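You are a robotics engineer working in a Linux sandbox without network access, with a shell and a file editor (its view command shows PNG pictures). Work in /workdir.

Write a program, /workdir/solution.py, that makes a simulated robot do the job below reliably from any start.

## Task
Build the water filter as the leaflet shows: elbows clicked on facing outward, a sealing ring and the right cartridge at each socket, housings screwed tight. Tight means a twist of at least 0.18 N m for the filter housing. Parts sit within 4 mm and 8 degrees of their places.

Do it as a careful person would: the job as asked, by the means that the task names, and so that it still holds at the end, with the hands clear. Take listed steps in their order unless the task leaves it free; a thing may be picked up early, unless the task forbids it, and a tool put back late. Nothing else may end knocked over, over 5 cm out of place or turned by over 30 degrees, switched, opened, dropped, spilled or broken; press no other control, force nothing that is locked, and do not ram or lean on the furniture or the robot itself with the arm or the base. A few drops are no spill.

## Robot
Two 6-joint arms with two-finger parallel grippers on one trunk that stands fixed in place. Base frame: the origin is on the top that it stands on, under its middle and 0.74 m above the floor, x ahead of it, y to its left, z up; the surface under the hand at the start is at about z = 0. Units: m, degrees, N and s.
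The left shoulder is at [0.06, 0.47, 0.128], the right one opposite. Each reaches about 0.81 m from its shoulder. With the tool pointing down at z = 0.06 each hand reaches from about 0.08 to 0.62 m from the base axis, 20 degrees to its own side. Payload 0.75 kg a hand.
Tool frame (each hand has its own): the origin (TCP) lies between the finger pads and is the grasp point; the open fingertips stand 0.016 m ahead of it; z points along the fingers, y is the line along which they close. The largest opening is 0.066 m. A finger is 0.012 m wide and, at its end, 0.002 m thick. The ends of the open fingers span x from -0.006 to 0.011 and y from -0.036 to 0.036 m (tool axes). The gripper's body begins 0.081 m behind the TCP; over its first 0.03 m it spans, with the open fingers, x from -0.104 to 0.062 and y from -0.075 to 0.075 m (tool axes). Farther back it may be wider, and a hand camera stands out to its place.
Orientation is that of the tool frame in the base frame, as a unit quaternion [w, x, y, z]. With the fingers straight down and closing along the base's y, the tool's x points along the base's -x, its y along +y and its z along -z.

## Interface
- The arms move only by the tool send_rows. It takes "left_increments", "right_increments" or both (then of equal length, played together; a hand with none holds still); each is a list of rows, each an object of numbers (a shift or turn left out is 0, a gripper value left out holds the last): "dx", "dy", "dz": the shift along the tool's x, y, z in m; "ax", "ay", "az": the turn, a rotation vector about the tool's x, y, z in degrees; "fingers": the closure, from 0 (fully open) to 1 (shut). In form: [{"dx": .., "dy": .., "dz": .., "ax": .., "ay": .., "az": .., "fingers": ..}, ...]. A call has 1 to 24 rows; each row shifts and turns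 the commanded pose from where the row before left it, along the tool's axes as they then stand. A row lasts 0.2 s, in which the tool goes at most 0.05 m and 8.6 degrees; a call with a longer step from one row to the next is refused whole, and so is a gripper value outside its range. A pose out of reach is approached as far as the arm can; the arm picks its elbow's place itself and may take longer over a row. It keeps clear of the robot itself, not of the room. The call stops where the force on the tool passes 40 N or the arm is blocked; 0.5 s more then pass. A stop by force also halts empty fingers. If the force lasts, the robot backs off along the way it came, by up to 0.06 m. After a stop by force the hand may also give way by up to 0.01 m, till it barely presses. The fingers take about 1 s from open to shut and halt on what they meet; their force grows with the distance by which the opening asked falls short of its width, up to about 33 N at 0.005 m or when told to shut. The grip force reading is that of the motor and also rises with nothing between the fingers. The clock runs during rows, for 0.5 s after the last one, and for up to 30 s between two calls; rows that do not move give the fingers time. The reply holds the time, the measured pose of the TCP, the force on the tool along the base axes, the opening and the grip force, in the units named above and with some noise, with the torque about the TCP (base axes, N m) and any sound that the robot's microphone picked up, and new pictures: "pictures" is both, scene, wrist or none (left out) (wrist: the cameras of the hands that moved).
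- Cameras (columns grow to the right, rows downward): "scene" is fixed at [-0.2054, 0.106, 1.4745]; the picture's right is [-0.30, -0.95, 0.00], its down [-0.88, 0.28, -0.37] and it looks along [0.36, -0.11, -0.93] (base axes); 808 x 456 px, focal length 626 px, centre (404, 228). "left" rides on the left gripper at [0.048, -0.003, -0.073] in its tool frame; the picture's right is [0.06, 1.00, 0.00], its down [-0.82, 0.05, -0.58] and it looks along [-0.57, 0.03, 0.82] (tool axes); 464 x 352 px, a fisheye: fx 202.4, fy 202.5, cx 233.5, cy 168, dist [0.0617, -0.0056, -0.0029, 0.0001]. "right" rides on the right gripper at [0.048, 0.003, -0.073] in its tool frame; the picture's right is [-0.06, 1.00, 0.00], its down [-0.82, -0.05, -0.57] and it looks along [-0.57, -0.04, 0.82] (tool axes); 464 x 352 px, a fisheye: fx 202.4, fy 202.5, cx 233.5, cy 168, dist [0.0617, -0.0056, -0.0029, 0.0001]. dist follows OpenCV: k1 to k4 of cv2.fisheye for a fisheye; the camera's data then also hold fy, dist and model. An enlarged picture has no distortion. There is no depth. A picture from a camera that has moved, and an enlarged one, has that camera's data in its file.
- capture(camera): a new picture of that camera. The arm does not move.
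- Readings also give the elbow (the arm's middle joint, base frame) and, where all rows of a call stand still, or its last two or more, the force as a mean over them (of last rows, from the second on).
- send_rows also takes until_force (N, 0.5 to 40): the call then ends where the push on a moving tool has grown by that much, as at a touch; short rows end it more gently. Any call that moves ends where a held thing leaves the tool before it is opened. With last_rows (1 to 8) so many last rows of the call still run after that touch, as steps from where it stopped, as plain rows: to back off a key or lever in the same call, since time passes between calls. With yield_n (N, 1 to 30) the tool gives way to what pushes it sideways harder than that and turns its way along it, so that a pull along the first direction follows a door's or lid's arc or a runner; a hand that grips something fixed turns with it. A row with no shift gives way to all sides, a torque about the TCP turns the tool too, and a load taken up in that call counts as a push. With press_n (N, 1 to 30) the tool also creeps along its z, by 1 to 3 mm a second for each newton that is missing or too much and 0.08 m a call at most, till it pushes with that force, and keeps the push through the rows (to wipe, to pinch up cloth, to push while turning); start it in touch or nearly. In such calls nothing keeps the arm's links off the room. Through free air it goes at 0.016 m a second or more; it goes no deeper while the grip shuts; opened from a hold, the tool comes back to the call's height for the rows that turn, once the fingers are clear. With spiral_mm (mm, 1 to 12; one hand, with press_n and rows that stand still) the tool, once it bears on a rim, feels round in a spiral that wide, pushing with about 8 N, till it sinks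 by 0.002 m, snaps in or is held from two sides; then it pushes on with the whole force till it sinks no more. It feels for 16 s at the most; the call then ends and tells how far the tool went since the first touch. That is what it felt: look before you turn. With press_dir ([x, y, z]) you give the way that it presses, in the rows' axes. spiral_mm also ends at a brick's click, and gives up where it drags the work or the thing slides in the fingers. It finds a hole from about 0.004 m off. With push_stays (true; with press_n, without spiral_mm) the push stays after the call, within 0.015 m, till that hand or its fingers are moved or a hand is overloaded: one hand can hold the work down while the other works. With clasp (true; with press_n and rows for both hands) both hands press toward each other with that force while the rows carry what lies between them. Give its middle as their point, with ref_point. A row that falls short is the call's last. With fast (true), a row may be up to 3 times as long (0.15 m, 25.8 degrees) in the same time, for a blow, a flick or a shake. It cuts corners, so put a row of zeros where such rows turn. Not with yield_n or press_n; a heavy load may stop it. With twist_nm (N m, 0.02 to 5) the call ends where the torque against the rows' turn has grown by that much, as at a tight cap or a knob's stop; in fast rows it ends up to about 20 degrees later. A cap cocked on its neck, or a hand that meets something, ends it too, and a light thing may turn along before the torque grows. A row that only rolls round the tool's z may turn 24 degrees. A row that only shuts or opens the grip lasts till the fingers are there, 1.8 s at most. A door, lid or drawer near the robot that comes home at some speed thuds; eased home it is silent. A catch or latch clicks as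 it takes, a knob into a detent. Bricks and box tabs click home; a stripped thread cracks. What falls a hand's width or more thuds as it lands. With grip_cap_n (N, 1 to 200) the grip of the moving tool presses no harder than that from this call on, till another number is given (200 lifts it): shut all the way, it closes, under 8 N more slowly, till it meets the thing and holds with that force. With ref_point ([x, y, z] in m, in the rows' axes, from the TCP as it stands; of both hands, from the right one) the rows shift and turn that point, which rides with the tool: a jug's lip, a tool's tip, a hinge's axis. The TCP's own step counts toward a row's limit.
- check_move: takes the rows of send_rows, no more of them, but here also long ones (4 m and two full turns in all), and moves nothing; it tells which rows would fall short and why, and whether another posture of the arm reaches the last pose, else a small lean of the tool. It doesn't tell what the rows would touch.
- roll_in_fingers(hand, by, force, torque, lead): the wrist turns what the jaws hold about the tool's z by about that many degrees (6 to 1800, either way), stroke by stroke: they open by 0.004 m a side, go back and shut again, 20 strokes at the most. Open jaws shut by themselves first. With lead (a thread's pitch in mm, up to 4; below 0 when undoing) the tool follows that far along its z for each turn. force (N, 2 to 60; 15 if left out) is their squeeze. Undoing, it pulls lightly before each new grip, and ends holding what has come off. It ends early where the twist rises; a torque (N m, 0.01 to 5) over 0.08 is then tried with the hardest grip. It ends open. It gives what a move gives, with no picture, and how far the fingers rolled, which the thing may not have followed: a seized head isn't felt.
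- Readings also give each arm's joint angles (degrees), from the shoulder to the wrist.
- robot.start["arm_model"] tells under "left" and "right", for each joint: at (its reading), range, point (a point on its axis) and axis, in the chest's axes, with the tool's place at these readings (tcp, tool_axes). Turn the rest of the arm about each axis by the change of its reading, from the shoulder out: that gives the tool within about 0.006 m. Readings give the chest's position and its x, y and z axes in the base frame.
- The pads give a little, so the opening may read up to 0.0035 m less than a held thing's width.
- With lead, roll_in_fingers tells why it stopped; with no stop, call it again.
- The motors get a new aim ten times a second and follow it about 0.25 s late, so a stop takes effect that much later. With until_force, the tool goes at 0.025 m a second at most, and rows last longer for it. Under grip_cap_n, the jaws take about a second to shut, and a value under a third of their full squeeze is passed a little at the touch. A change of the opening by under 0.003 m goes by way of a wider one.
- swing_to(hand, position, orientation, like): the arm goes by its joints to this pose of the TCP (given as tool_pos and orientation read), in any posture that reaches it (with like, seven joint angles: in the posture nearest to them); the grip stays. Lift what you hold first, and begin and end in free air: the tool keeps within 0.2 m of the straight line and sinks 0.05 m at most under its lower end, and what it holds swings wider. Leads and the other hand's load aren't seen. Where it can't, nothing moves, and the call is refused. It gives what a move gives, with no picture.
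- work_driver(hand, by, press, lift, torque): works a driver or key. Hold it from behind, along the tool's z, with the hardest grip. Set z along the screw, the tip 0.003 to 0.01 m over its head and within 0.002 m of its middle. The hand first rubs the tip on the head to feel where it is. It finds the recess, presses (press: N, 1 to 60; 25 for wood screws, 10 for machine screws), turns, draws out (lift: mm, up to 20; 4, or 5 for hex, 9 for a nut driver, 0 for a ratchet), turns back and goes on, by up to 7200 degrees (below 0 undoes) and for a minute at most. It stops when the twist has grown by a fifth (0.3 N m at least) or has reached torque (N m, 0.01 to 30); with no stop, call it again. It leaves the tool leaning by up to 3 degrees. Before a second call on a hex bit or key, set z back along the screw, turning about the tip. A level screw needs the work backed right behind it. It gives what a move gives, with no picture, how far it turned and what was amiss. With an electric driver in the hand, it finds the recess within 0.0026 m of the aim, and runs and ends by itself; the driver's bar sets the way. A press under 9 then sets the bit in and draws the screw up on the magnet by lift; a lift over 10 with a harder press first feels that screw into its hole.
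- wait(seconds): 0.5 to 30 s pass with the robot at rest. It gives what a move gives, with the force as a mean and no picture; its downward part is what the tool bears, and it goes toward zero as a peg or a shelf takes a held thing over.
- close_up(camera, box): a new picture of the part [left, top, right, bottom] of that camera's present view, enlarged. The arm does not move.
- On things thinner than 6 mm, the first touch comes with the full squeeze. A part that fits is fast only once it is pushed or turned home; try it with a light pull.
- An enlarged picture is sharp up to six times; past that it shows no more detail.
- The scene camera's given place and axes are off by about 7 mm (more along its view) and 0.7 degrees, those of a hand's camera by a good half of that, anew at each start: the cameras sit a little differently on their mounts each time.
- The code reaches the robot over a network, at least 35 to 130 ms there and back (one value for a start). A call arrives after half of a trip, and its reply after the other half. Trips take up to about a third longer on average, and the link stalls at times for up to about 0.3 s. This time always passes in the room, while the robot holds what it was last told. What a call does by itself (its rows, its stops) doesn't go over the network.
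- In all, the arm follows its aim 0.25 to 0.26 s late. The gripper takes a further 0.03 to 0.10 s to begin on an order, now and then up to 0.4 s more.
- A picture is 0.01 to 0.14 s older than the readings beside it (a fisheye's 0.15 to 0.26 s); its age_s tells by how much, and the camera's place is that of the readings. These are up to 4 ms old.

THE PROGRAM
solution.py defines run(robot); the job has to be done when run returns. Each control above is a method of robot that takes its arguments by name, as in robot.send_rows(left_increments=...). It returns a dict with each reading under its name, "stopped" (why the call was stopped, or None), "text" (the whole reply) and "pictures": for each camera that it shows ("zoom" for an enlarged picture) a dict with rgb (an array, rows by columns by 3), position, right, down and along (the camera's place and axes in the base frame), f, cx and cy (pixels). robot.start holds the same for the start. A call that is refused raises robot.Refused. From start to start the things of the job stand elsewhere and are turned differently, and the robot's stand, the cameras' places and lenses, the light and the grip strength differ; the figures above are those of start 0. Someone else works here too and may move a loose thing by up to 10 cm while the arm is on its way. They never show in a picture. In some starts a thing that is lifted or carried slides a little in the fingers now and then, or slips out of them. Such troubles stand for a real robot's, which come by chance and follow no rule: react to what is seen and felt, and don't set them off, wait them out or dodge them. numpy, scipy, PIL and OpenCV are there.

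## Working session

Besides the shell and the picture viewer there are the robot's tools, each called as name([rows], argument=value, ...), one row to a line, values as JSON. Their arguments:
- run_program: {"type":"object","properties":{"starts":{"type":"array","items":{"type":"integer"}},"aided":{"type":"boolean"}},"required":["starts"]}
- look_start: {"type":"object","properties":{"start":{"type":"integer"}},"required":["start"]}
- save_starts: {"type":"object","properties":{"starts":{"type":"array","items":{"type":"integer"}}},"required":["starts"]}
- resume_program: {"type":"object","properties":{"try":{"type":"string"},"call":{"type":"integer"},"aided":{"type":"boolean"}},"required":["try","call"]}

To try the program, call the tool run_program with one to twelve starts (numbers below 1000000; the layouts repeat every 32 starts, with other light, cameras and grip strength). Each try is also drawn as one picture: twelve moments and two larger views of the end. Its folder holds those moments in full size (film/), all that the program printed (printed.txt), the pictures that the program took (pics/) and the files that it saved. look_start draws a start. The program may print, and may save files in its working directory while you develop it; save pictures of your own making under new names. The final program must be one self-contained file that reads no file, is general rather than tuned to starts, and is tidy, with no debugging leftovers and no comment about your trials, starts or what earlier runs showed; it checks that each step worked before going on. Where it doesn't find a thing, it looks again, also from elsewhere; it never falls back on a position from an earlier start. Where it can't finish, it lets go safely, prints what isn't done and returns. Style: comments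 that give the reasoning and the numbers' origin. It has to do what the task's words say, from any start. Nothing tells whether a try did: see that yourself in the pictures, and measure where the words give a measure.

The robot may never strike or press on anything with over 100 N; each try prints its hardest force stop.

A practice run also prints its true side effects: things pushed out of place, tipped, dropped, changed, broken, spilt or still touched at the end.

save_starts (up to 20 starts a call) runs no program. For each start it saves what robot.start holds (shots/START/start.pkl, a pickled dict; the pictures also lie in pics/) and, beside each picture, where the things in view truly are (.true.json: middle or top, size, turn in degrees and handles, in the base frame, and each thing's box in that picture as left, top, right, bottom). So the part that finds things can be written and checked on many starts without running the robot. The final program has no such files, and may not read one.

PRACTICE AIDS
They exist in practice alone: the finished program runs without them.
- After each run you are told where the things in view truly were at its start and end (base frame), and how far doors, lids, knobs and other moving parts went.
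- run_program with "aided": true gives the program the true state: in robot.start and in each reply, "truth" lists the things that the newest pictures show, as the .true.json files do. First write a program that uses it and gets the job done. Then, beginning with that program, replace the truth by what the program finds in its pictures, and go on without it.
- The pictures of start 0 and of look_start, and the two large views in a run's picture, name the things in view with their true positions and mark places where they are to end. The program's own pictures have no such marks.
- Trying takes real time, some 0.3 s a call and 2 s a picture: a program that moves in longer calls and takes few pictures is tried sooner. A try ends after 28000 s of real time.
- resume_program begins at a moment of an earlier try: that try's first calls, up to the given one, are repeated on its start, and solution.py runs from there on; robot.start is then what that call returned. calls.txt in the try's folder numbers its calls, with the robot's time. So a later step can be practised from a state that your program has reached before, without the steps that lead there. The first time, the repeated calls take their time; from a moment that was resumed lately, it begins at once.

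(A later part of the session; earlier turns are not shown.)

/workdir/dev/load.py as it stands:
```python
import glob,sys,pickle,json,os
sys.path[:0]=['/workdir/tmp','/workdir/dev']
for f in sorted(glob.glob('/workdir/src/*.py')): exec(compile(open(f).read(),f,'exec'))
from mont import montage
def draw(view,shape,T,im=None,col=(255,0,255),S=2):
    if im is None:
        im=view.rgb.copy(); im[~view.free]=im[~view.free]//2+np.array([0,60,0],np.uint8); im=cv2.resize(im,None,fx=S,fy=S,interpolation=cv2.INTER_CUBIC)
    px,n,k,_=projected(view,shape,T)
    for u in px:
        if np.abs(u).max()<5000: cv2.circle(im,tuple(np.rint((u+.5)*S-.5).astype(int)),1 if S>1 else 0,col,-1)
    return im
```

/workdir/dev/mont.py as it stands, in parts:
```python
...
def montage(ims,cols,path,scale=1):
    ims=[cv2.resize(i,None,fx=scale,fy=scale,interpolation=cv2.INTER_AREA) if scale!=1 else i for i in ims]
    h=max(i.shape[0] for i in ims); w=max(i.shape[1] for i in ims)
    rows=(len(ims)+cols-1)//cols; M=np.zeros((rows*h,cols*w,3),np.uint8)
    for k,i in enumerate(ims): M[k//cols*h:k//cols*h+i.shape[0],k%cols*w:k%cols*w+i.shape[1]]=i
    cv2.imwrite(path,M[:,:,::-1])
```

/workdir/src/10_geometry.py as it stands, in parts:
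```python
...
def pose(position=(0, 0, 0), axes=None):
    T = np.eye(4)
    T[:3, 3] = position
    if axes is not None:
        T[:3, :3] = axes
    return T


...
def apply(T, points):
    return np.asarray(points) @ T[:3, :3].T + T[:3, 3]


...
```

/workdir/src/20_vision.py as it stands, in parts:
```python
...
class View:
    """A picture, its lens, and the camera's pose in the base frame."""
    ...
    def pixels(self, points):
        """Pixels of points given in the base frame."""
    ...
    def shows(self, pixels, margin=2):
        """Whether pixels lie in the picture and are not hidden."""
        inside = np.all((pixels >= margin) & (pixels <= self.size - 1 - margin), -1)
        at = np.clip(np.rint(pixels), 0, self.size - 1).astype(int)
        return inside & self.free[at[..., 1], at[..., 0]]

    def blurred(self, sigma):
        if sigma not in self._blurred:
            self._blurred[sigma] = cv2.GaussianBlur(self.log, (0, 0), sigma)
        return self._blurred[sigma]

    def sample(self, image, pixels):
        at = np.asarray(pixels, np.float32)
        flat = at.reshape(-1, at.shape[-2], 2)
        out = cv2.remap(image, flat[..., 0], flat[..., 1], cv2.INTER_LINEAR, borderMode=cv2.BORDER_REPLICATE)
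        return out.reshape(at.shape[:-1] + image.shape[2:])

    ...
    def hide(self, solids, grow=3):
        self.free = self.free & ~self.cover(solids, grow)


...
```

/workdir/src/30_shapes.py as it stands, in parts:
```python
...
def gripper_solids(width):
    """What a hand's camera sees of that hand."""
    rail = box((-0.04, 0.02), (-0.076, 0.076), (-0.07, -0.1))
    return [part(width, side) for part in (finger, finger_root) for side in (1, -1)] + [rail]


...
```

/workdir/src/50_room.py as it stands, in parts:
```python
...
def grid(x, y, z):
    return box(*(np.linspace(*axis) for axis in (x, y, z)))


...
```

run_program(starts=[0,1,2,4,5,7,9,10,11,14,16,19], aided=true)

```text
start 0: the program ran to its end; ended at 121 s after 75 calls; force stops 0; side effects: none; picture: runs/020_start0/film.png
truly, at the start (base frame, m): filter base middle [0.254, 0.008, 0.027], turned 166.0 degrees; sealing ring middle [0.288, 0.389, 0.023], turned 72.0 degrees; sediment cartridge middle [0.333, 0.296, 0.065], turned 31.0 degrees; sealing ring middle [0.262, 0.311, 0.023], turned 72.0 degrees; carbon cartridge middle [0.406, 0.182, 0.065], turned -72.0 degrees; sealing ring middle [0.237, 0.233, 0.023], turned 72.0 degrees; membrane cartridge middle [0.42, 0.341, 0.065], turned 49.0 degrees; filter housing middle [0.426, -0.239, 0.075], turned -5.0 degrees; filter housing middle [0.427, -0.343, 0.075], turned 123.0 degrees; filter housing middle [0.526, -0.515, 0.027], turned -137.0 degrees; blue elbow middle [0.356, -0.187, 0.009], turned -19.0 degrees; green elbow middle [0.292, -0.396, 0.028], turned -156.0 degrees; leaflet middle [0.614, -0.072, 0.133], turned -86.0 degrees; ribbed board middle [0.329, 0.289, 0.014], turned -108.0 degrees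; peg board middle [0.359, -0.335, 0.012], turned -91.0 degrees
truly, at the end (base frame, m): filter base middle [0.254, 0.008, 0.027], turned 166.0 degrees; sealing ring middle [0.288, 0.389, 0.023], turned 72.0 degrees; sediment cartridge middle [0.333, 0.296, 0.065], turned 31.0 degrees; sealing ring middle [0.262, 0.311, 0.023], turned 72.0 degrees; carbon cartridge middle [0.406, 0.182, 0.065], turned -72.0 degrees; sealing ring middle [0.237, 0.233, 0.023], turned 72.0 degrees; membrane cartridge middle [0.42, 0.341, 0.065], turned 49.0 degrees; filter housing middle [0.426, -0.239, 0.075], turned -5.0 degrees; filter housing middle [0.427, -0.343, 0.075], turned 123.0 degrees; filter housing middle [0.526, -0.515, 0.027], turned -137.0 degrees; blue elbow middle [0.356, -0.187, 0.009], turned -19.0 degrees; green elbow middle [0.292, -0.396, 0.028], turned -156.0 degrees; peg board middle [0.359, -0.335, 0.012], turned -91.0 degrees; ribbed board middle [0.329, 0.289, 0.014], turned -108.0 degrees; folded t-shirt middle [0.326, 0.7, 0.03], turned -89.0 degrees; folded t-shirt middle [0.334, 0.703, 0.01], turned -91.0 degrees

start 1: the program ran to its end; ended at 119 s after 75 calls; force stops 0; side effects: none; picture: runs/020_start1/film.png
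truly, at the start (base frame, m): filter base middle [0.221, -0.072, 0.027], turned -172.0 degrees; sealing ring middle [0.289, 0.381, 0.023], turned 80.0 degrees; sediment cartridge middle [0.42, 0.282, 0.065], turned -113.0 degrees; sealing ring middle [0.274, 0.3, 0.023], turned 80.0 degrees; carbon cartridge middle [0.383, 0.135, 0.053], turned 43.0 degrees; sealing ring middle [0.259, 0.22, 0.023], turned 80.0 degrees; membrane cartridge middle [0.434, 0.357, 0.065], turned 6.0 degrees; filter housing middle [0.445, -0.164, 0.027], turned 2.0 degrees; filter housing middle [0.309, -0.324, 0.075], turned -14.0 degrees; filter housing middle [0.407, -0.407, 0.075], turned 106.0 degrees; blue elbow middle [0.242, -0.192, 0.009], turned 6.0 degrees; green elbow middle [0.199, -0.361, 0.009], turned -171.0 degrees; ribbed board middle [0.343, 0.288, 0.014], turned -100.0 degrees; peg board middle [0.348, -0.363, 0.012], turned -91.0 degrees; leaflet middle [0.62, -0.039, 0.133], turned -89.0 degrees
truly, at the end (base frame, m): filter base middle [0.221, -0.072, 0.027], turned -172.0 degrees; sealing ring middle [0.289, 0.381, 0.023], turned 80.0 degrees; sediment cartridge middle [0.42, 0.282, 0.065], turned -113.0 degrees; sealing ring middle [0.274, 0.3, 0.023], turned 80.0 degrees; carbon cartridge middle [0.383, 0.135, 0.053], turned 43.0 degrees; sealing ring middle [0.259, 0.22, 0.023], turned 80.0 degrees; membrane cartridge middle [0.434, 0.357, 0.065], turned 6.0 degrees; filter housing middle [0.445, -0.164, 0.027], turned 2.0 degrees; filter housing middle [0.309, -0.324, 0.075], turned -14.0 degrees; filter housing middle [0.407, -0.407, 0.075], turned 106.0 degrees; blue elbow middle [0.242, -0.192, 0.009], turned 6.0 degrees; green elbow middle [0.199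, -0.361, 0.009], turned -171.0 degrees; peg board middle [0.348, -0.363, 0.012], turned -91.0 degrees; ribbed board middle [0.343, 0.288, 0.014], turned -100.0 degrees; folded t-shirt middle [0.326, 0.7, 0.03], turned -89.0 degrees; folded t-shirt middle [0.334, 0.703, 0.01], turned -91.0 degrees

start 2: the program ran to its end; ended at 115 s after 74 calls; force stops 0; side effects: none; picture: runs/020_start2/film.png
truly, at the start (base frame, m): filter base middle [0.32, -0.042, 0.027], turned -90.0 degrees; sealing ring middle [0.291, 0.365, 0.023], turned 78.0 degrees; sediment cartridge middle [0.333, 0.249, 0.065], turned -145.0 degrees; sealing ring middle [0.273, 0.285, 0.023], turned 78.0 degrees; carbon cartridge middle [0.374, 0.112, 0.041], turned -36.0 degrees; sealing ring middle [0.256, 0.205, 0.023], turned 78.0 degrees; membrane cartridge middle [0.371, 0.362, 0.065], turned 98.0 degrees; filter housing middle [0.388, -0.237, 0.075], turned 94.0 degrees; filter housing middle [0.32, -0.27, 0.075], turned 92.0 degrees; filter housing middle [0.371, -0.446, 0.075], turned -7.0 degrees; blue elbow middle [0.203, -0.216, 0.016], turned -156.0 degrees; green elbow middle [0.236, -0.384, 0.028], turned 38.0 degrees; ribbed board middle [0.342, 0.27, 0.014], turned -102.0 degrees; peg board middle [0.354, -0.326, 0.012], turned -86.0 degrees; leaflet middle [0.629, -0.111, 0.133], turned -90.0 degrees
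truly, at the end (base frame, m): filter base middle [0.32, -0.042, 0.027], turned -90.0 degrees; sealing ring middle [0.291, 0.365, 0.023], turned 78.0 degrees; sediment cartridge middle [0.333, 0.249, 0.065], turned -145.0 degrees; sealing ring middle [0.273, 0.285, 0.023], turned 78.0 degrees; carbon cartridge middle [0.374, 0.112, 0.041], turned -36.0 degrees; sealing ring middle [0.256, 0.205, 0.023], turned 78.0 degrees; membrane cartridge middle [0.371, 0.362, 0.065], turned 98.0 degrees; filter housing middle [0.388, -0.237, 0.075], turned 94.0 degrees; filter housing middle [0.32, -0.27, 0.075], turned 92.0 degrees; filter housing middle [0.371, -0.446, 0.075], turned -7.0 degrees; blue elbow middle [0.203, -0.216, 0.016], turned -156.0 degrees; green elbow middle [0.236, -0.384, 0.028], turned 38.0 degrees; peg board middle [0.354, -0.326, 0.012], turned -86.0 degrees; ribbed board middle [0.342, 0.27, 0.014], turned -102.0 degrees; folded t-shirt middle [0.325, 0.7, 0.03], turned -89.0 degrees; folded t-shirt middle [0.333, 0.703, 0.01], turned -91.0 degrees

start 4: the program ran to its end; ended at 116 s after 74 calls; force stops 0; side effects: none; picture: runs/020_start4/film.png
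truly, at the start (base frame, m): filter base middle [0.307, -0.048, 0.027], turned -18.0 degrees; sealing ring middle [0.302, 0.304, 0.023], turned 87.0 degrees; sediment cartridge middle [0.44, 0.215, 0.065], turned -155.0 degrees; sealing ring middle [0.298, 0.222, 0.023], turned 87.0 degrees; carbon cartridge middle [0.369, 0.145, 0.065], turned -147.0 degrees; sealing ring middle [0.294, 0.14, 0.023], turned 87.0 degrees; membrane cartridge middle [0.369, 0.311, 0.065], turned -112.0 degrees; filter housing middle [0.5, -0.127, 0.027], turned 178.0 degrees; filter housing middle [0.37, -0.318, 0.075], turned 120.0 degrees; filter housing middle [0.44, -0.456, 0.075], turned 18.0 degrees; blue elbow middle [0.199, -0.259, 0.009], turned -67.0 degrees; green elbow middle [0.178, -0.344, 0.016], turned -147.0 degrees; ribbed board middle [0.368, 0.218, 0.014], turned -93.0 degrees; peg board middle [0.359, -0.334, 0.012], turned -90.0 degrees; leaflet middle [0.618, -0.033, 0.133], turned -91.0 degrees
truly, at the end (base frame, m): filter base middle [0.307, -0.048, 0.027], turned -18.0 degrees; sealing ring middle [0.302, 0.304, 0.023], turned 87.0 degrees; sediment cartridge middle [0.44, 0.215, 0.065], turned -155.0 degrees; sealing ring middle [0.298, 0.222, 0.023], turned 87.0 degrees; carbon cartridge middle [0.369, 0.145, 0.065], turned -147.0 degrees; sealing ring middle [0.294, 0.14, 0.023], turned 87.0 degrees; membrane cartridge middle [0.369, 0.311, 0.065], turned -112.0 degrees; filter housing middle [0.5, -0.127, 0.027], turned 178.0 degrees; filter housing middle [0.37, -0.318, 0.075], turned 120.0 degrees; filter housing middle [0.44, -0.456, 0.075], turned 18.0 degrees; blue elbow middle [0.199, -0.259, 0.009], turned -67.0 degrees; green elbow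 middle [0.178, -0.344, 0.016], turned -147.0 degrees; peg board middle [0.359, -0.334, 0.012], turned -90.0 degrees; ribbed board middle [0.368, 0.218, 0.014], turned -93.0 degrees; folded t-shirt middle [0.326, 0.7, 0.03], turned -89.0 degrees; folded t-shirt middle [0.334, 0.703, 0.01], turned -91.0 degrees

start 5: the program ran to its end; ended at 118 s after 75 calls; force stops 0; side effects: none; picture: runs/020_start5/film.png
truly, at the start (base frame, m): filter base middle [0.348, -0.031, 0.027], turned 43.0 degrees; sealing ring middle [0.266, 0.367, 0.023], turned 80.0 degrees; sediment cartridge middle [0.39, 0.248, 0.065], turned -82.0 degrees; sealing ring middle [0.251, 0.286, 0.023], turned 80.0 degrees; carbon cartridge middle [0.414, 0.16, 0.065], turned -155.0 degrees; sealing ring middle [0.236, 0.206, 0.023], turned 80.0 degrees; membrane cartridge middle [0.423, 0.347, 0.065], turned -140.0 degrees; filter housing middle [0.412, -0.256, 0.075], turned -150.0 degrees; filter housing middle [0.315, -0.379, 0.075], turned -162.0 degrees; filter housing middle [0.313, -0.492, 0.063], turned -149.0 degrees; blue elbow middle [0.295, -0.208, 0.028], turned 133.0 degrees; green elbow middle [0.18, -0.273, 0.009], turned 108.0 degrees; ribbed board middle [0.32, 0.274, 0.014], turned -100.0 degrees; peg board middle [0.335, -0.333, 0.012], turned -98.0 degrees; leaflet middle [0.634, 0.035, 0.133], turned -90.0 degrees
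truly, at the end (base frame, m): filter base middle [0.348, -0.031, 0.027], turned 43.0 degrees; sealing ring middle [0.266, 0.367, 0.023], turned 80.0 degrees; sediment cartridge middle [0.39, 0.248, 0.065], turned -82.0 degrees; sealing ring middle [0.251, 0.286, 0.023], turned 80.0 degrees; carbon cartridge middle [0.414, 0.16, 0.065], turned -155.0 degrees; sealing ring middle [0.236, 0.206, 0.023], turned 80.0 degrees; membrane cartridge middle [0.423, 0.347, 0.065], turned -140.0 degrees; filter housing middle [0.412, -0.256, 0.075], turned -150.0 degrees; filter housing middle [0.315, -0.379, 0.075], turned -162.0 degrees; filter housing middle [0.313, -0.492, 0.063], turned -149.0 degrees; blue elbow middle [0.295, -0.208, 0.028], turned 133.0 degrees; green elbow middle [0.18, -0.273, 0.009], turned 108.0 degrees; peg board middle [0.335, -0.333, 0.012], turned -98.0 degrees; ribbed board middle [0.32, 0.274, 0.014], turned -100.0 degrees; folded t-shirt middle [0.326, 0.7, 0.03], turned -89.0 degrees; folded t-shirt middle [0.334, 0.703, 0.01], turned -91.0 degrees

start 7: the program ran to its end; ended at 123 s after 75 calls; force stops 0; side effects: none; picture: runs/020_start7/film.png
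truly, at the start (base frame, m): filter base middle [0.193, -0.048, 0.027], turned 68.0 degrees; sealing ring middle [0.277, 0.338, 0.023], turned 94.0 degrees; sediment cartridge middle [0.368, 0.246, 0.065], turned -131.0 degrees; sealing ring middle [0.282, 0.256, 0.023], turned 94.0 degrees; carbon cartridge middle [0.364, 0.061, 0.015], turned -178.0 degrees; sealing ring middle [0.288, 0.175, 0.023], turned 94.0 degrees; membrane cartridge middle [0.349, 0.349, 0.065], turned -93.0 degrees; filter housing middle [0.369, -0.214, 0.075], turned 11.0 degrees; filter housing middle [0.43, -0.32, 0.075], turned 1.0 degrees; filter housing middle [0.368, -0.422, 0.075], turned 125.0 degrees; blue elbow middle [0.19, -0.276, 0.016], turned -53.0 degrees; green elbow middle [0.207, -0.377, 0.016], turned 133.0 degrees; ribbed board middle [0.352, 0.261, 0.014], turned -86.0 degrees; peg board middle [0.356, -0.337, 0.012], turned -90.0 degrees; leaflet middle [0.625, -0.05, 0.133], turned -90.0 degrees
truly, at the end (base frame, m): filter base middle [0.193, -0.048, 0.027], turned 68.0 degrees; sealing ring middle [0.277, 0.338, 0.023], turned 94.0 degrees; sediment cartridge middle [0.368, 0.246, 0.065], turned -131.0 degrees; sealing ring middle [0.282, 0.256, 0.023], turned 94.0 degrees; carbon cartridge middle [0.364, 0.061, 0.015], turned -178.0 degrees; sealing ring middle [0.288, 0.175, 0.023], turned 94.0 degrees; membrane cartridge middle [0.349, 0.349, 0.065], turned -93.0 degrees; filter housing middle [0.369, -0.214, 0.075], turned 11.0 degrees; filter housing middle [0.43, -0.32, 0.075], turned 1.0 degrees; filter housing middle [0.368, -0.422, 0.075], turned 125.0 degrees; blue elbow middle [0.19, -0.276, 0.016], turned -53.0 degrees; green elbow middle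 [0.207, -0.377, 0.016], turned 133.0 degrees; peg board middle [0.356, -0.337, 0.012], turned -90.0 degrees; ribbed board middle [0.352, 0.261, 0.014], turned -86.0 degrees; folded t-shirt middle [0.325, 0.7, 0.03], turned -89.0 degrees; folded t-shirt middle [0.333, 0.703, 0.01], turned -91.0 degrees

start 9: the program ran to its end; ended at 122 s after 75 calls; force stops 0; side effects: none; picture: runs/020_start9/film.png
truly, at the start (base frame, m): filter base middle [0.284, -0.046, 0.027], turned 51.0 degrees; sealing ring middle [0.28, 0.352, 0.023], turned 87.0 degrees; sediment cartridge middle [0.459, 0.263, 0.065], turned -65.0 degrees; sealing ring middle [0.275, 0.27, 0.023], turned 87.0 degrees; carbon cartridge middle [0.445, 0.173, 0.065], turned -83.0 degrees; sealing ring middle [0.27, 0.188, 0.023], turned 87.0 degrees; membrane cartridge middle [0.454, 0.465, 0.015], turned 171.0 degrees; filter housing middle [0.449, -0.248, 0.075], turned -18.0 degrees; filter housing middle [0.445, -0.338, 0.075], turned 54.0 degrees; filter housing middle [0.342, -0.438, 0.075], turned 86.0 degrees; blue elbow middle [0.296, -0.293, 0.028], turned 16.0 degrees; green elbow middle [0.307, -0.363, 0.028], turned -125.0 degrees; ribbed board middle [0.345, 0.266, 0.014], turned -93.0 degrees; leaflet middle [0.616, -0.017, 0.133], turned -94.0 degrees; peg board middle [0.356, -0.337, 0.012], turned -90.0 degrees
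truly, at the end (base frame, m): filter base middle [0.284, -0.046, 0.027], turned 51.0 degrees; sealing ring middle [0.28, 0.352, 0.023], turned 87.0 degrees; sediment cartridge middle [0.459, 0.263, 0.065], turned -65.0 degrees; sealing ring middle [0.275, 0.27, 0.023], turned 87.0 degrees; carbon cartridge middle [0.445, 0.173, 0.065], turned -83.0 degrees; sealing ring middle [0.27, 0.188, 0.023], turned 87.0 degrees; membrane cartridge middle [0.454, 0.465, 0.015], turned 171.0 degrees; filter housing middle [0.449, -0.248, 0.075], turned -18.0 degrees; filter housing middle [0.445, -0.338, 0.075], turned 54.0 degrees; filter housing middle [0.342, -0.438, 0.075], turned 86.0 degrees; blue elbow middle [0.296, -0.293, 0.028], turned 16.0 degrees; green elbow middle [0.307, -0.363, 0.028], turned -125.0 degrees; peg board middle [0.356, -0.337, 0.012], turned -90.0 degrees; ribbed board middle [0.345, 0.266, 0.014], turned -93.0 degrees; folded t-shirt middle [0.325, 0.7, 0.03], turned -89.0 degrees; folded t-shirt middle [0.333, 0.703, 0.01], turned -91.0 degrees

start 10: the program ran to its end; ended at 116 s after 75 calls; force stops 0; side effects: none; picture: runs/020_start10/film.png
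truly, at the start (base frame, m): filter base middle [0.248, -0.072, 0.027], turned 3.0 degrees; sealing ring middle [0.28, 0.315, 0.023], turned 85.0 degrees; sediment cartridge middle [0.426, 0.225, 0.065], turned -18.0 degrees; sealing ring middle [0.273, 0.234, 0.023], turned 85.0 degrees; carbon cartridge middle [0.456, 0.125, 0.065], turned -101.0 degrees; sealing ring middle [0.266, 0.152, 0.023], turned 85.0 degrees; membrane cartridge middle [0.431, 0.428, 0.015], turned -13.0 degrees; filter housing middle [0.408, -0.214, 0.075], turned -2.0 degrees; filter housing middle [0.383, -0.315, 0.075], turned 86.0 degrees; filter housing middle [0.418, -0.405, 0.075], turned -33.0 degrees; blue elbow middle [0.187, -0.207, 0.009], turned -77.0 degrees; green elbow middle [0.289, -0.305, 0.028], turned 141.0 degrees; ribbed board middle [0.343, 0.228, 0.014], turned -95.0 degrees; peg board middle [0.343, -0.313, 0.012], turned -94.0 degrees; leaflet middle [0.615, -0.049, 0.133], turned -93.0 degrees
truly, at the end (base frame, m): filter base middle [0.248, -0.072, 0.027], turned 3.0 degrees; sealing ring middle [0.28, 0.315, 0.023], turned 85.0 degrees; sediment cartridge middle [0.426, 0.225, 0.065], turned -18.0 degrees; sealing ring middle [0.273, 0.234, 0.023], turned 85.0 degrees; carbon cartridge middle [0.456, 0.125, 0.065], turned -101.0 degrees; sealing ring middle [0.266, 0.152, 0.023], turned 85.0 degrees; membrane cartridge middle [0.431, 0.428, 0.015], turned -13.0 degrees; filter housing middle [0.408, -0.214, 0.075], turned -2.0 degrees; filter housing middle [0.383, -0.315, 0.075], turned 86.0 degrees; filter housing middle [0.418, -0.405, 0.075], turned -33.0 degrees; blue elbow middle [0.187, -0.207, 0.009], turned -77.0 degrees; green elbow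 middle [0.289, -0.305, 0.028], turned 141.0 degrees; peg board middle [0.343, -0.313, 0.012], turned -94.0 degrees; ribbed board middle [0.343, 0.228, 0.014], turned -95.0 degrees; folded t-shirt middle [0.326, 0.7, 0.03], turned -89.0 degrees; folded t-shirt middle [0.334, 0.703, 0.01], turned -91.0 degrees

start 11: the program ran to its end; ended at 117 s after 74 calls; force stops 0; side effects: none; picture: runs/020_start11/film.png
truly, at the start (base frame, m): filter base middle [0.32, -0.042, 0.027], turned 29.0 degrees; sealing ring middle [0.285, 0.319, 0.023], turned 91.0 degrees; sediment cartridge middle [0.548, 0.245, 0.015], turned 94.0 degrees; sealing ring middle [0.286, 0.237, 0.023], turned 91.0 degrees; carbon cartridge middle [0.389, 0.125, 0.065], turned -86.0 degrees; sealing ring middle [0.287, 0.155, 0.023], turned 91.0 degrees; membrane cartridge middle [0.359, 0.382, 0.053], turned -127.0 degrees; filter housing middle [0.378, -0.27, 0.075], turned -103.0 degrees; filter housing middle [0.531, -0.369, 0.028], turned -92.0 degrees; filter housing middle [0.371, -0.545, 0.027], turned -1.0 degrees; blue elbow middle [0.309, -0.205, 0.016], turned 103.0 degrees; green elbow middle [0.286, -0.4, 0.028], turned 0.0 degrees; ribbed board middle [0.356, 0.237, 0.014], turned -89.0 degrees; peg board middle [0.343, -0.337, 0.012], turned -92.0 degrees; leaflet middle [0.606, -0.07, 0.133], turned -93.0 degrees
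truly, at the end (base frame, m): filter base middle [0.32, -0.042, 0.027], turned 29.0 degrees; sealing ring middle [0.285, 0.319, 0.023], turned 91.0 degrees; sediment cartridge middle [0.548, 0.245, 0.015], turned 94.0 degrees; sealing ring middle [0.286, 0.237, 0.023], turned 91.0 degrees; carbon cartridge middle [0.389, 0.125, 0.065], turned -86.0 degrees; sealing ring middle [0.287, 0.155, 0.023], turned 91.0 degrees; membrane cartridge middle [0.359, 0.382, 0.053], turned -127.0 degrees; filter housing middle [0.378, -0.27, 0.075], turned -103.0 degrees; filter housing middle [0.531, -0.369, 0.028], turned -92.0 degrees; filter housing middle [0.371, -0.545, 0.027], turned -1.0 degrees; blue elbow middle [0.309, -0.205, 0.016], turned 103.0 degrees; green elbow middle [0.286, -0.4, 0.028], turned 0.0 degrees; peg board middle [0.343, -0.337, 0.012], turned -92.0 degrees; ribbed board middle [0.356, 0.237, 0.014], turned -89.0 degrees; folded t-shirt middle [0.326, 0.7, 0.03], turned -89.0 degrees; folded t-shirt middle [0.334, 0.703, 0.01], turned -91.0 degrees

start 14: the program ran to its end; ended at 30 s after 15 calls; force stops 0; side effects: none; picture: runs/020_start14/film.png
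truly, at the start (base frame, m): filter base middle [0.17, -0.04, 0.027], turned 74.0 degrees; sealing ring middle [0.266, 0.336, 0.023], turned 94.0 degrees; sediment cartridge middle [0.34, 0.261, 0.065], turned 47.0 degrees; sealing ring middle [0.271, 0.255, 0.023], turned 94.0 degrees; carbon cartridge middle [0.432, 0.066, 0.015], turned 10.0 degrees; sealing ring middle [0.277, 0.173, 0.023], turned 94.0 degrees; membrane cartridge middle [0.356, 0.371, 0.065], turned 48.0 degrees; filter housing middle [0.546, -0.338, 0.027], turned 95.0 degrees; filter housing middle [0.397, -0.37, 0.075], turned 94.0 degrees; filter housing middle [0.37, -0.458, 0.075], turned 12.0 degrees; blue elbow middle [0.315, -0.318, 0.028], turned -104.0 degrees; green elbow middle [0.256, -0.38, 0.028], turned 15.0 degrees; ribbed board middle [0.341, 0.259, 0.014], turned -86.0 degrees; leaflet middle [0.605, 0.047, 0.133], turned -85.0 degrees; peg board middle [0.357, -0.373, 0.012], turned -86.0 degrees
truly, at the end (base frame, m): filter base middle [0.17, -0.04, 0.027], turned 74.0 degrees; sealing ring middle [0.266, 0.336, 0.023], turned 94.0 degrees; sediment cartridge middle [0.34, 0.261, 0.065], turned 47.0 degrees; sealing ring middle [0.271, 0.255, 0.023], turned 94.0 degrees; carbon cartridge middle [0.432, 0.066, 0.015], turned 10.0 degrees; sealing ring middle [0.277, 0.173, 0.023], turned 94.0 degrees; membrane cartridge middle [0.356, 0.371, 0.065], turned 48.0 degrees; filter housing middle [0.546, -0.338, 0.027], turned 95.0 degrees; filter housing middle [0.397, -0.37, 0.075], turned 94.0 degrees; filter housing middle [0.37, -0.458, 0.075], turned 12.0 degrees; blue elbow middle [0.315, -0.318, 0.028], turned -104.0 degrees; green elbow middle [0.256, -0.38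, 0.028], turned 15.0 degrees; peg board middle [0.357, -0.373, 0.012], turned -86.0 degrees; ribbed board middle [0.341, 0.259, 0.014], turned -86.0 degrees
dev/aid.py", line 41, in run
    try: fn(spy)
         ~~^^^^^
  File "solution.py", line 10, in run
    n=b.calibrate(a); R.say(a.side,n,np.round(a.error[:12],2),mm(a.error[12:]),b.calibration.state[:3])
  File "/workdir/src/70_bench.py", line 136, in calibrate
    self.travel(arm, poses[k])
    ~~~~~~~~~~~^^^^^^^^^^^^^^^
  File "/workdir/src/70_bench.py", line 60, in travel
    stopped = arm.follow(self.space(arm).route(goal))
                         ~~~~~~~~~~~~~~~~~~~~~^^^^^^
  File "/workdir/src/50_room.py", line 151, in route
    raise Trouble("no free path")
load.Trouble: no free path

start 16: the program ran to its end; ended at 119 s after 75 calls; force stops 0; side effects: none; picture: runs/020_start16/film.png
truly, at the start (base frame, m): filter base middle [0.349, -0.066, 0.027], turned -161.0 degrees; sealing ring middle [0.274, 0.357, 0.023], turned 91.0 degrees; sediment cartridge middle [0.386, 0.278, 0.065], turned 91.0 degrees; sealing ring middle [0.276, 0.275, 0.023], turned 91.0 degrees; carbon cartridge middle [0.41, 0.137, 0.053], turned -22.0 degrees; sealing ring middle [0.278, 0.193, 0.023], turned 91.0 degrees; membrane cartridge middle [0.534, 0.395, 0.015], turned -85.0 degrees; filter housing middle [0.349, -0.239, 0.075], turned -100.0 degrees; filter housing middle [0.473, -0.343, 0.075], turned 6.0 degrees; filter housing middle [0.375, -0.548, 0.028], turned 16.0 degrees; blue elbow middle [0.246, -0.302, 0.028], turned -166.0 degrees; green elbow middle [0.256, -0.431, 0.028], turned -171.0 degrees; ribbed board middle [0.346, 0.277, 0.014], turned -89.0 degrees; peg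 board middle [0.356, -0.337, 0.012], turned -90.0 degrees; leaflet middle [0.629, -0.051, 0.133], turned -89.0 degrees
truly, at the end (base frame, m): filter base middle [0.349, -0.066, 0.027], turned -161.0 degrees; sealing ring middle [0.274, 0.357, 0.023], turned 91.0 degrees; sediment cartridge middle [0.386, 0.278, 0.065], turned 91.0 degrees; sealing ring middle [0.276, 0.275, 0.023], turned 91.0 degrees; carbon cartridge middle [0.41, 0.137, 0.053], turned -22.0 degrees; sealing ring middle [0.278, 0.193, 0.023], turned 91.0 degrees; membrane cartridge middle [0.534, 0.395, 0.015], turned -85.0 degrees; filter housing middle [0.349, -0.239, 0.075], turned -100.0 degrees; filter housing middle [0.473, -0.343, 0.075], turned 6.0 degrees; filter housing middle [0.375, -0.548, 0.028], turned 16.0 degrees; blue elbow middle [0.246, -0.302, 0.028], turned -166.0 degrees; green elbow middle [0.256, -0.431, 0.028], turned -171.0 degrees; peg board middle [0.356, -0.337, 0.012], turned -90.0 degrees; ribbed board middle [0.346, 0.277, 0.014], turned -89.0 degrees; folded t-shirt middle [0.326, 0.7, 0.03], turned -89.0 degrees; red t-shirt middle [0.114, 0.692, 0.02], its own corners (two of the hem, then the upper outer ends) [[0.07, 0.713, 0.001], [0.102, 0.709, 0.002], [0.052, 0.722, 0.003], [0.145, 0.638, 0.001]], the middle of its top edge [0.122, 0.761, 0.002], 28% lying open

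start 19: the program ran to its end; ended at 118 s after 75 calls; force stops 0; side effects: none; picture: runs/020_start19/film.png
truly, at the start (base frame, m): filter base middle [0.244, -0.057, 0.027], turned 169.0 degrees; sealing ring middle [0.286, 0.402, 0.023], turned 63.0 degrees; sediment cartridge middle [0.383, 0.266, 0.065], turned -179.0 degrees; sealing ring middle [0.249, 0.329, 0.023], turned 63.0 degrees; carbon cartridge middle [0.432, 0.107, 0.015], turned -117.0 degrees; sealing ring middle [0.211, 0.256, 0.023], turned 63.0 degrees; membrane cartridge middle [0.463, 0.342, 0.065], turned 107.0 degrees; filter housing middle [0.528, -0.32, 0.028], turned -95.0 degrees; filter housing middle [0.404, -0.391, 0.075], turned 65.0 degrees; filter housing middle [0.386, -0.508, 0.063], turned -137.0 degrees; blue elbow middle [0.293, -0.217, 0.028], turned 97.0 degrees; green elbow middle [0.227, -0.372, 0.028], turned 24.0 degrees; ribbed board middle [0.311, 0.297, 0.014], turned -117.0 degrees; peg board middle [0.336, -0.318, 0.012], turned -93.0 degrees; leaflet middle [0.61, 0.057, 0.133], turned -89.0 degrees
truly, at the end (base frame, m): filter base middle [0.244, -0.057, 0.027], turned 169.0 degrees; sealing ring middle [0.286, 0.402, 0.023], turned 63.0 degrees; sediment cartridge middle [0.383, 0.266, 0.065], turned -179.0 degrees; sealing ring middle [0.249, 0.329, 0.023], turned 63.0 degrees; carbon cartridge middle [0.432, 0.107, 0.015], turned -117.0 degrees; sealing ring middle [0.211, 0.256, 0.023], turned 63.0 degrees; membrane cartridge middle [0.463, 0.342, 0.065], turned 107.0 degrees; filter housing middle [0.528, -0.32, 0.028], turned -95.0 degrees; filter housing middle [0.404, -0.391, 0.075], turned 65.0 degrees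; filter housing middle [0.386, -0.508, 0.063], turned -137.0 degrees; blue elbow middle [0.293, -0.217, 0.028], turned 97.0 degrees; green elbow middle [0.227, -0.372, 0.028], turned 24.0 degrees; peg board middle [0.336, -0.318, 0.012], turned -93.0 degrees; ribbed board middle [0.311, 0.297, 0.014], turned -117.0 degrees; folded t-shirt middle [0.326, 0.7, 0.03], turned -89.0 degrees; folded t-shirt middle [0.334, 0.703, 0.01], turned -91.0 degrees
```

```bash
cd /workdir; grep -h '^>>' runs/020_*/spy.txt | cut -c1-110
```

```text
>> left 7 [-0.33 -0.03 -0.01  3.08 -0.46 -2.43  0.    0.03  0.09  0.38  0.68 -0.15] [-1.5  1.2 -8.   7.7 -0.2 
>> right 6 [ 1.69  0.39 -0.36 -6.23 -0.33 -1.9   0.    0.02  0.11  0.18  0.93 -0.22] [-2.9  2.   6.9 -1.8 -2.8
>> checkpoint 75 surveyed
>> left 7 [-0.27 -0.15  0.11  1.68  1.33 -1.3   0.   -0.03  0.12  0.43  0.42 -0.04] [-0.4  1.6 -2.   1.9 -1.8 
>> right 6 [ 1.98  0.09 -0.54 -4.62 -0.91 -1.48  0.    0.02  0.05  0.51  0.77  0.01] [ 0.8 -0.4 -0.3 -1.5  3.4
>> checkpoint 75 surveyed
>> left 7 [-0.17  0.2  -0.43  1.27 -0.8   0.97  0.    0.01  0.09  0.34  0.63  0.11] [-4.4  0.3 -7.4  2.9 -2.6 
>> right 6 [ 0.21 -0.49 -0.11 -0.57 -1.02  0.13  0.    0.07  0.03  0.83  0.79 -0.18] [ 1.9  2.   2.  -3.6  2.4
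>> checkpoint 75 surveyed
>> left 7 [-0.57 -0.38  0.01  3.97 -1.02 -4.03  0.   -0.01  0.12  0.38  0.06 -0.11] [-0.7 -4.8  2.3  6.1 -2.9 
>> right 7 [-1.18 -0.05 -0.39  1.8   1.14  0.57  0.   -0.02  0.14  0.63  0.94 -0.07] [-3.  -0.9 -8.7  3.1 -2.6
>> checkpoint 74 surveyed
>> Traceback (most recent call last):
>> left 7 [-0.51  0.15 -0.29  2.74 -2.31 -0.95  0.   -0.01  0.06  0.22  0.34  0.08] [-3.   4.4 -0.7 -1.3  3.3 
>> right 7 [ 0.17  0.1  -0.57 -1.84 -0.82  2.    0.   -0.01  0.07  0.81  0.67  0.1 ] [ 0.3  2.4  2.   1.1 -2.2
>> checkpoint 75 surveyed
>> left 5 [ 0.13 -0.29  0.13 -0.98  1.39 -0.78  0.   -0.03  0.06  0.4  -0.07  0.  ] [-1.2 -3.2  8.3 -2.9 -2.5 
>> right 7 [ 0.06 -1.23 -0.36  1.23  1.2   2.21  0.    0.07  0.08  0.98  1.08 -0.  ] [-2.8  2.4 -7.1 -1.7  4.9
>> checkpoint 75 surveyed
>> left 7 [ 0.31 -0.45 -0.25 -2.01 -1.54 -0.94  0.    0.    0.09  0.45  0.1  -0.12] [ 3.  -0.6 -7.5 -2.3  1.6 
>> right 7 [-0.01 -0.42 -0.03 -0.56 -2.57 -0.69  0.    0.04  0.06  0.87  0.66 -0.03] [-3.3 -3.7 12.7 -4.4 -6.2
>> checkpoint 74 surveyed
>> left 7 [ 0.21 -0.08  0.02 -2.66 -1.08 -2.05  0.   -0.02  0.11  0.29  0.35  0.04] [-0.3 -2.1 -6.4  0.2  8.9 
>> right 6 [-1.06 -0.96  0.49  1.59 -0.07  1.65  0.    0.05  0.09  0.43  0.69  0.03] [-1.3 -0.4 -2.6 -2.3  2.3
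>> checkpoint 74 surveyed
>> left 7 [-0.21 -0.15 -0.18  1.77 -0.49 -0.1   0.   -0.    0.08  0.36  0.41 -0.1 ] [ 0.9  2.3  3.2  1.   0.6 
>> right 7 [ 0.43 -0.64 -0.17 -0.51 -2.74  2.56  0.    0.07  0.02  0.93  1.31 -0.09] [ 2.7 -0.7  0.6  6.7  0.4
>> checkpoint 75 surveyed
>> left 7 [ 0.12 -0.84 -0.1  -1.05 -0.65 -0.74  0.    0.03  0.02  0.54  0.65  0.03] [-4.3 -2.7  3.3  0.3 -7.5 
>> right 7 [-0.77 -0.95 -0.5   1.42  1.59  1.01  0.    0.05  0.17  0.82  0.92 -0.01] [-0.1  3.2  6.8 -2.4 -8.9
>> checkpoint 75 surveyed
>> left 6 [-0.53  0.08 -0.29  4.41  1.91  0.23  0.   -0.05  0.11  0.91  0.9   0.09] [ 3.4  0.2  2.8  0.5  4.  
>> right 5 [ 0.02 -0.52 -0.41  0.37  1.58  1.    0.    0.03  0.1   0.86  1.06  0.01] [ 0.   5.3  0.7  1.2 -3.7
>> checkpoint 75 surveyed
```

```bash
cd /workdir/dev; cat > sv.py <<'EOF'
from aid import *
def load_survey(path):
    d=pickle.load(open(f'/workdir/runs/{path}/survey.pkl','rb')); vs=[]
    for e in d['views']:
        v=View(e['pic'],e['camera']); v.hide([apply(e['tool'],s) for s in gripper_solids(e['width'])],2); v.side=e['side']; v.joints=e['joints']; vs.append(v)
    tru={}
    for t in [t for e in d['views'] for t in e['truth']]+d['truth']: tru[(t['name'],tuple(np.round(t['centre'],2)))]=t
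    return vs,d['base'],[t for t in tru.values() if 'shirt' not in t['name']]
if __name__=='__main__':
    vs,B,tr_=load_survey(sys.argv[1])
    montage([v.rgb for v in vs],4,'/workdir/tmp/a.png',1.0)
EOF
python3 sv.py 020_start11
```

```text
(no output)
```

View /workdir/tmp/a.png

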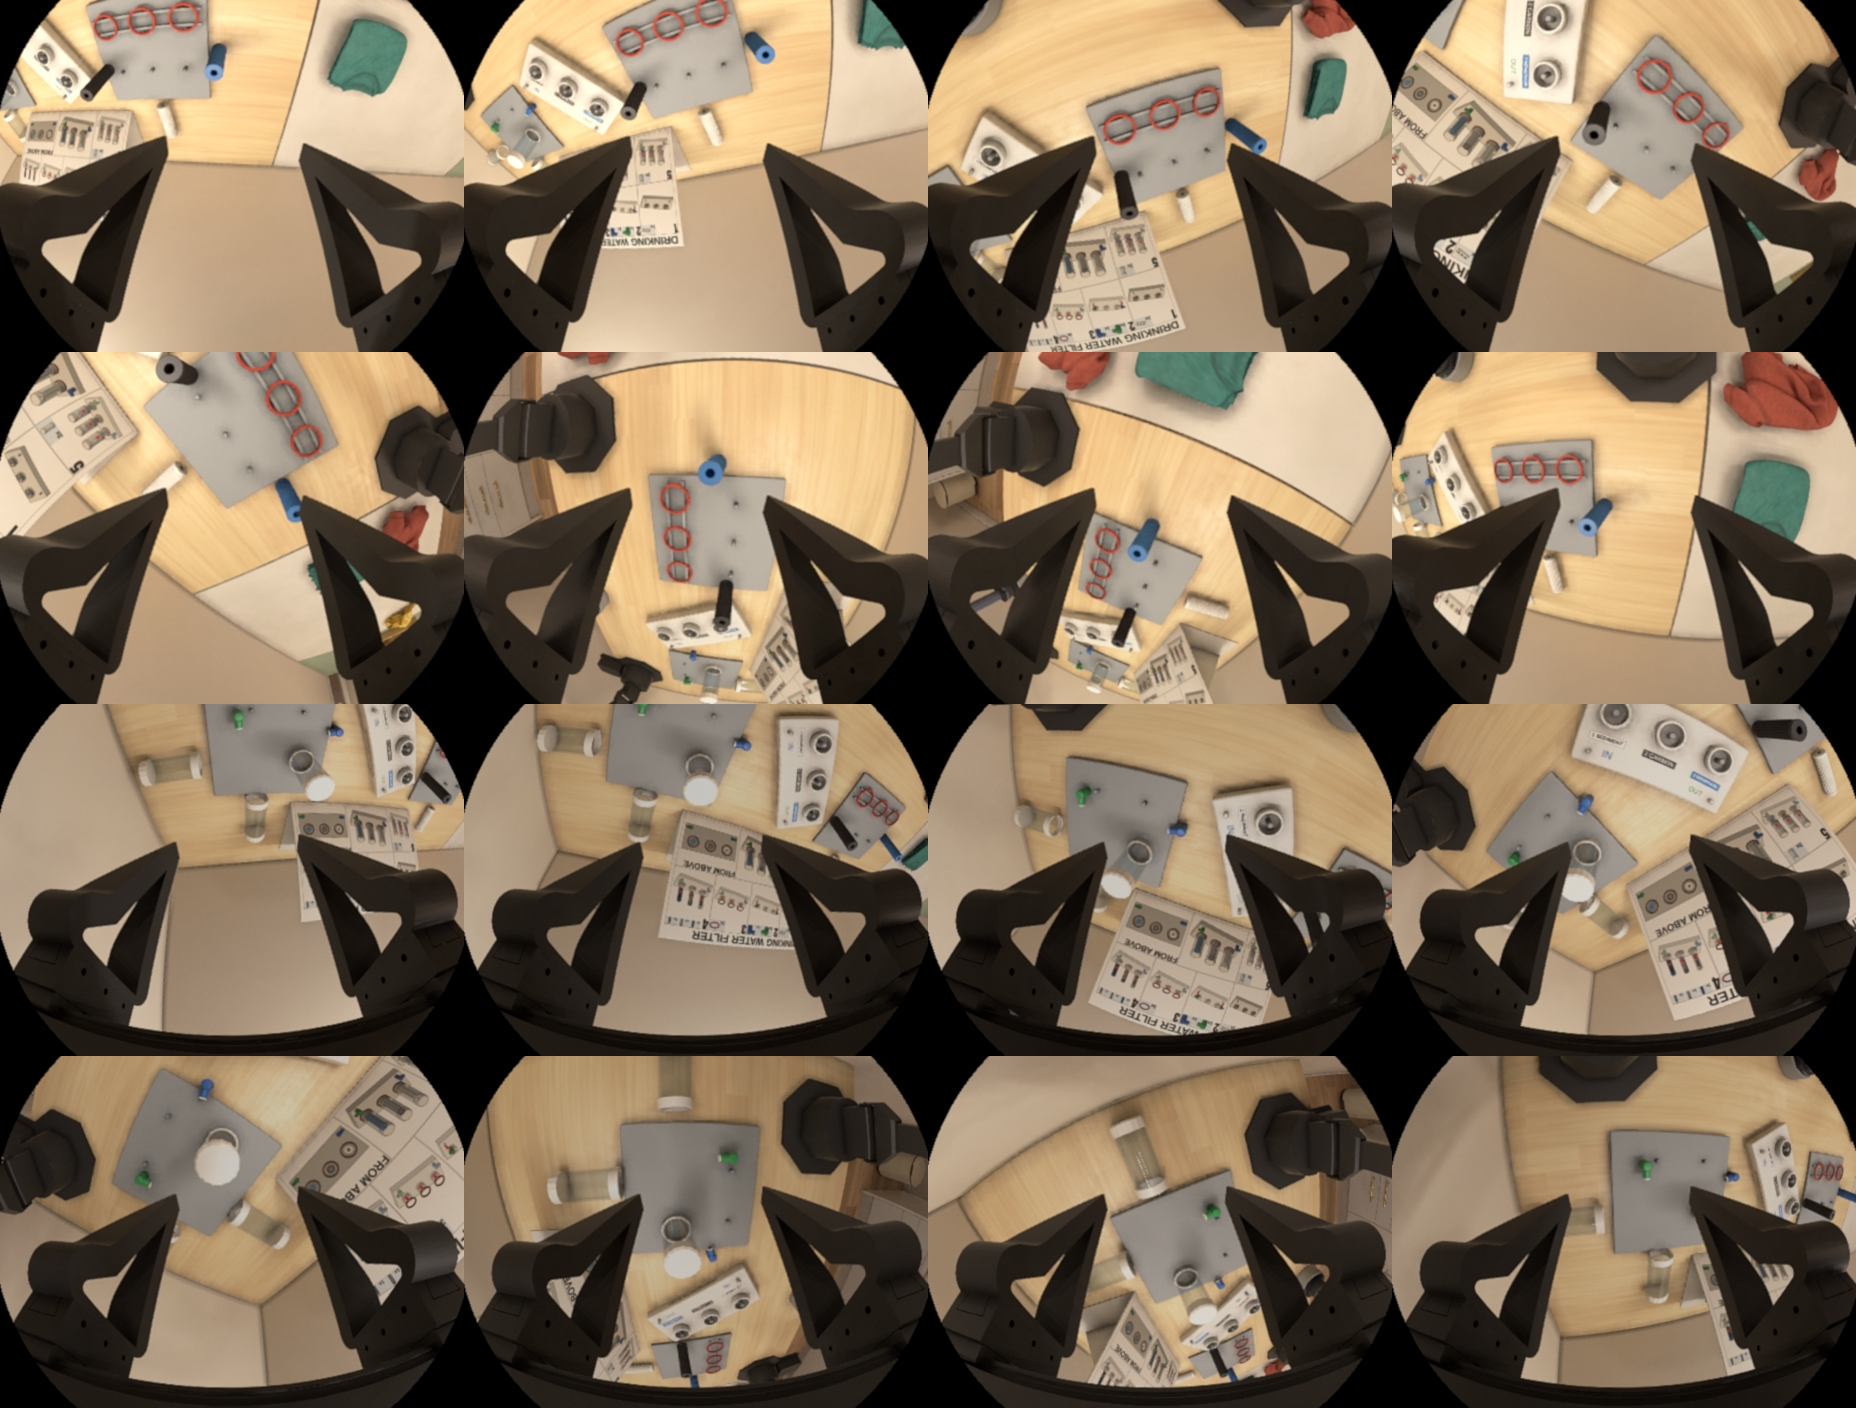

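```bash
cd /workdir/dev; cat > col.py <<'EOF'
from sv import *
for run in sorted(glob.glob('/workdir/runs/020_*/survey.pkl')):
    vs,B,T=load_survey(run.split('/')[-2])
    for side in SIDES:
        V=[v for v in vs if v.side==side]
        def col(P):
            c=[]
            for v in V:
                px=v.pixels(P); ok=v.shows(px)&(np.linalg.norm(P-v.eye,axis=1)<.5); c.append(v.sample(v.log,px)[ok])
            return np.vstack(c)
        bd=[t for t in T if t['name']==('ribbed board' if side=='left' else 'peg board')][0]
        nb=col(apply(pose([*bd['centre'][:2],.012],rz(bd['yaw'])),grid((-.11,.11,9),(-.11,.11,9),(0,0,1)))); n=np.median(nb,0)
        f=lambda c: np.array([c.mean(1),c[:,0]-c[:,2],c[:,1]-(c[:,0]+c[:,2])/2]).T
        s=lambda c: ' '.join('/'.join(f'{x:.2f}' for x in np.percentile(f(c-n)[:,k],(15,50,85))) for k in range(3)) if len(c) else ''
        wood=col(grid((.05,.7,20),(-.6,.5,30),(0,0,1)))
        o=[f"{run.split('/')[-2][4:]} {side[0]} n={np.round(np.exp(n)-12)} board {s(nb)} | wood {np.round(np.median(f(wood-n),0),2)}"]
        if run.split('/')[-2][9:] in ('0','11','16'):
          for t in T:
            if (t['centre'][1]>0)==(side=='left') and ('cart' in t['name'] or 'elbow' in t['name']):
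                o.append(f"    {t['name']} {t['tilt']} {s(col(np.array(t['centre'])+grid((-.004,.004,3),(-.004,.004,3),(-.004,.004,3))))}")
        print('\n'.join(o))
EOF
python3 col.py
```

```text
start0 l n=[164. 154. 139.] board -0.33/-0.00/0.10 -0.02/-0.01/0.07 -0.00/0.01/0.01 | wood [0.11 0.25 0.05]
    sediment cartridge 0 -0.23/-0.04/0.05 0.08/0.15/0.18 0.01/0.02/0.02
    carbon cartridge 0 -1.39/-1.31/-1.13 0.14/0.19/0.22 -0.05/-0.04/-0.01
    membrane cartridge 0 -0.81/-0.70/-0.55 -0.75/-0.68/-0.63 0.01/0.03/0.04
start0 r n=[180. 173. 157.] board -0.17/-0.00/0.11 -0.01/-0.00/0.01 -0.00/-0.00/0.00 | wood [0.08 0.22 0.04]
    blue elbow 93 -0.70/-0.46/-0.24 -0.79/-0.69/-0.29 -0.07/-0.06/-0.04
    green elbow 0 -0.60/-0.41/-0.29 -0.18/-0.13/-0.03 0.15/0.43/0.52
start1 l n=[143. 133. 123.] board -0.32/-0.00/0.10 -0.03/-0.01/0.07 -0.01/0.01/0.01 | wood [0.12 0.3  0.04]
start1 r n=[166. 159. 152.] board -0.18/-0.00/0.11 -0.02/0.00/0.04 0.00/0.00/0.01 | wood [0.08 0.27 0.04]
start10 l n=[166. 159. 151.] board -0.28/-0.00/0.09 -0.01/-0.00/0.09 -0.01/0.00/0.01 | wood [0.1  0.29 0.04]
start10 r n=[162. 155. 143.] board -0.19/-0.00/0.13 -0.02/-0.00/0.03 -0.01/-0.00/0.00 | wood [0.08 0.27 0.03]
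start11 l n=[176. 165. 152.] board -0.37/-0.00/0.08 -0.01/-0.01/0.07 -0.01/0.00/0.01 | wood [0.08 0.29 0.05]
    sediment cartridge 90 0.19/0.26/0.33 0.03/0.05/0.06 0.01/0.01/0.02
    carbon cartridge 0 -1.44/-1.32/-0.85 0.13/0.21/0.28 -0.02/-0.01/0.02
    membrane cartridge 0 -0.88/-0.78/-0.64 -0.77/-0.66/-0.59 0.02/0.04/0.05
start11 r n=[135. 128. 121.] board -0.14/0.00/0.08 -0.01/-0.00/0.01 -0.00/0.00/0.01 | wood [0.06 0.18 0.02]
    blue elbow 0 -0.47/-0.28/-0.13 -0.76/-0.65/-0.47 -0.06/-0.05/-0.03
    green elbow 0 -0.63/-0.41/-0.23 -0.18/-0.14/-0.11 0.36/0.45/0.52
start16 l n=[157. 150. 136.] board -0.22/-0.01/0.07 -0.04/-0.03/0.12 -0.02/0.01/0.02 | wood [0.1  0.25 0.06]
    sediment cartridge 0 -0.20/-0.12/0.06 0.12/0.15/0.17 0.02/0.02/0.03
    carbon cartridge 0 -1.34/-1.24/-1.10 0.16/0.21/0.27 -0.01/0.00/0.04
    membrane cartridge 90 -0.37/-0.31/-0.28 -0.83/-0.81/-0.79 0.03/0.04/0.05
start16 r n=[178. 177. 162.] board -0.15/0.00/0.10 -0.01/-0.00/0.01 -0.00/-0.00/0.00 | wood [0.07 0.22 0.03]
    blue elbow 0 -0.67/-0.42/-0.26 -0.78/-0.70/-0.61 -0.05/-0.04/-0.03
    green elbow 0 -0.62/-0.50/-0.31 -0.16/-0.12/-0.05 0.29/0.47/0.56
start19 l n=[191. 190. 185.] board -0.28/-0.00/0.07 -0.01/-0.00/0.04 -0.00/0.00/0.01 | wood [0.09 0.18 0.04]
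start19 r n=[160. 156. 152.] board -0.13/-0.00/0.08 -0.01/-0.00/0.01 -0.00/-0.00/0.00 | wood [0.04 0.22 0.04]
start2 l n=[161. 152. 142.] board -0.36/-0.00/0.11 -0.02/-0.01/0.07 -0.01/0.00/0.01 | wood [0.13 0.29 0.05]
start2 r n=[154. 152. 142.] board -0.19/-0.00/0.13 -0.01/-0.01/0.04 -0.01/-0.00/0.00 | wood [0.08 0.26 0.03]
start4 l n=[178. 145. 123.] board -0.28/-0.01/0.10 -0.03/-0.01/0.07 0.00/0.01/0.01 | wood [0.16 0.24 0.06]
start4 r n=[163. 173. 171.] board -0.10/-0.00/0.11 -0.01/-0.00/0.02 -0.00/0.00/0.01 | wood [0.05 0.27 0.04]
start5 l n=[166. 158. 142.] board -0.32/-0.00/0.11 -0.02/-0.01/0.05 -0.01/0.00/0.01 | wood [0.12 0.26 0.04]
start5 r n=[166. 161. 144.] board -0.18/0.00/0.08 -0.01/-0.00/0.03 -0.00/0.00/0.01 | wood [0.07 0.24 0.04]
start7 l n=[172. 167. 162.] board -0.27/-0.00/0.13 -0.02/-0.01/0.04 -0.00/0.01/0.01 | wood [0.12 0.26 0.06]
start7 r n=[170. 162. 148.] board -0.15/-0.00/0.17 -0.01/-0.00/0.04 -0.00/0.00/0.01 | wood [0.09 0.25 0.04]
start9 l n=[177. 166. 151.] board -0.26/-0.00/0.09 -0.02/-0.01/0.10 -0.02/0.00/0.01 | wood [0.09 0.21 0.02]
start9 r n=[181. 174. 163.] board -0.23/0.00/0.11 -0.01/-0.00/0.04 -0.01/-0.00/0.01 | wood [0.11 0.19 0.04]
```

```bash
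cd /workdir/dev; cat > col2.py <<'EOF'
from sv import *
out=[]
for run,ks in (('020_start11',(1,3,10,13)),('020_start19',(1,3,9,13)),('020_start16',(1,3,9,13))):
    vs,B,T=load_survey(run)
    for k in ks:
        v=vs[k]; L=v.blurred(.8); c=L[...,0]-L[...,2]; lum=L.mean(-1)
        m=np.median(c[v.free&(lum>4.6)])
        g=cv2.applyColorMap(np.clip((c-m+.35)/.7*255,0,255).astype(np.uint8),cv2.COLORMAP_TURBO)[:,:,::-1]
        out+= [v.rgb[:220],g[:220]]
montage(out,4,'/workdir/tmp/a.png',1.0)
EOF
python3 col2.py
```

```text
(no output)
```

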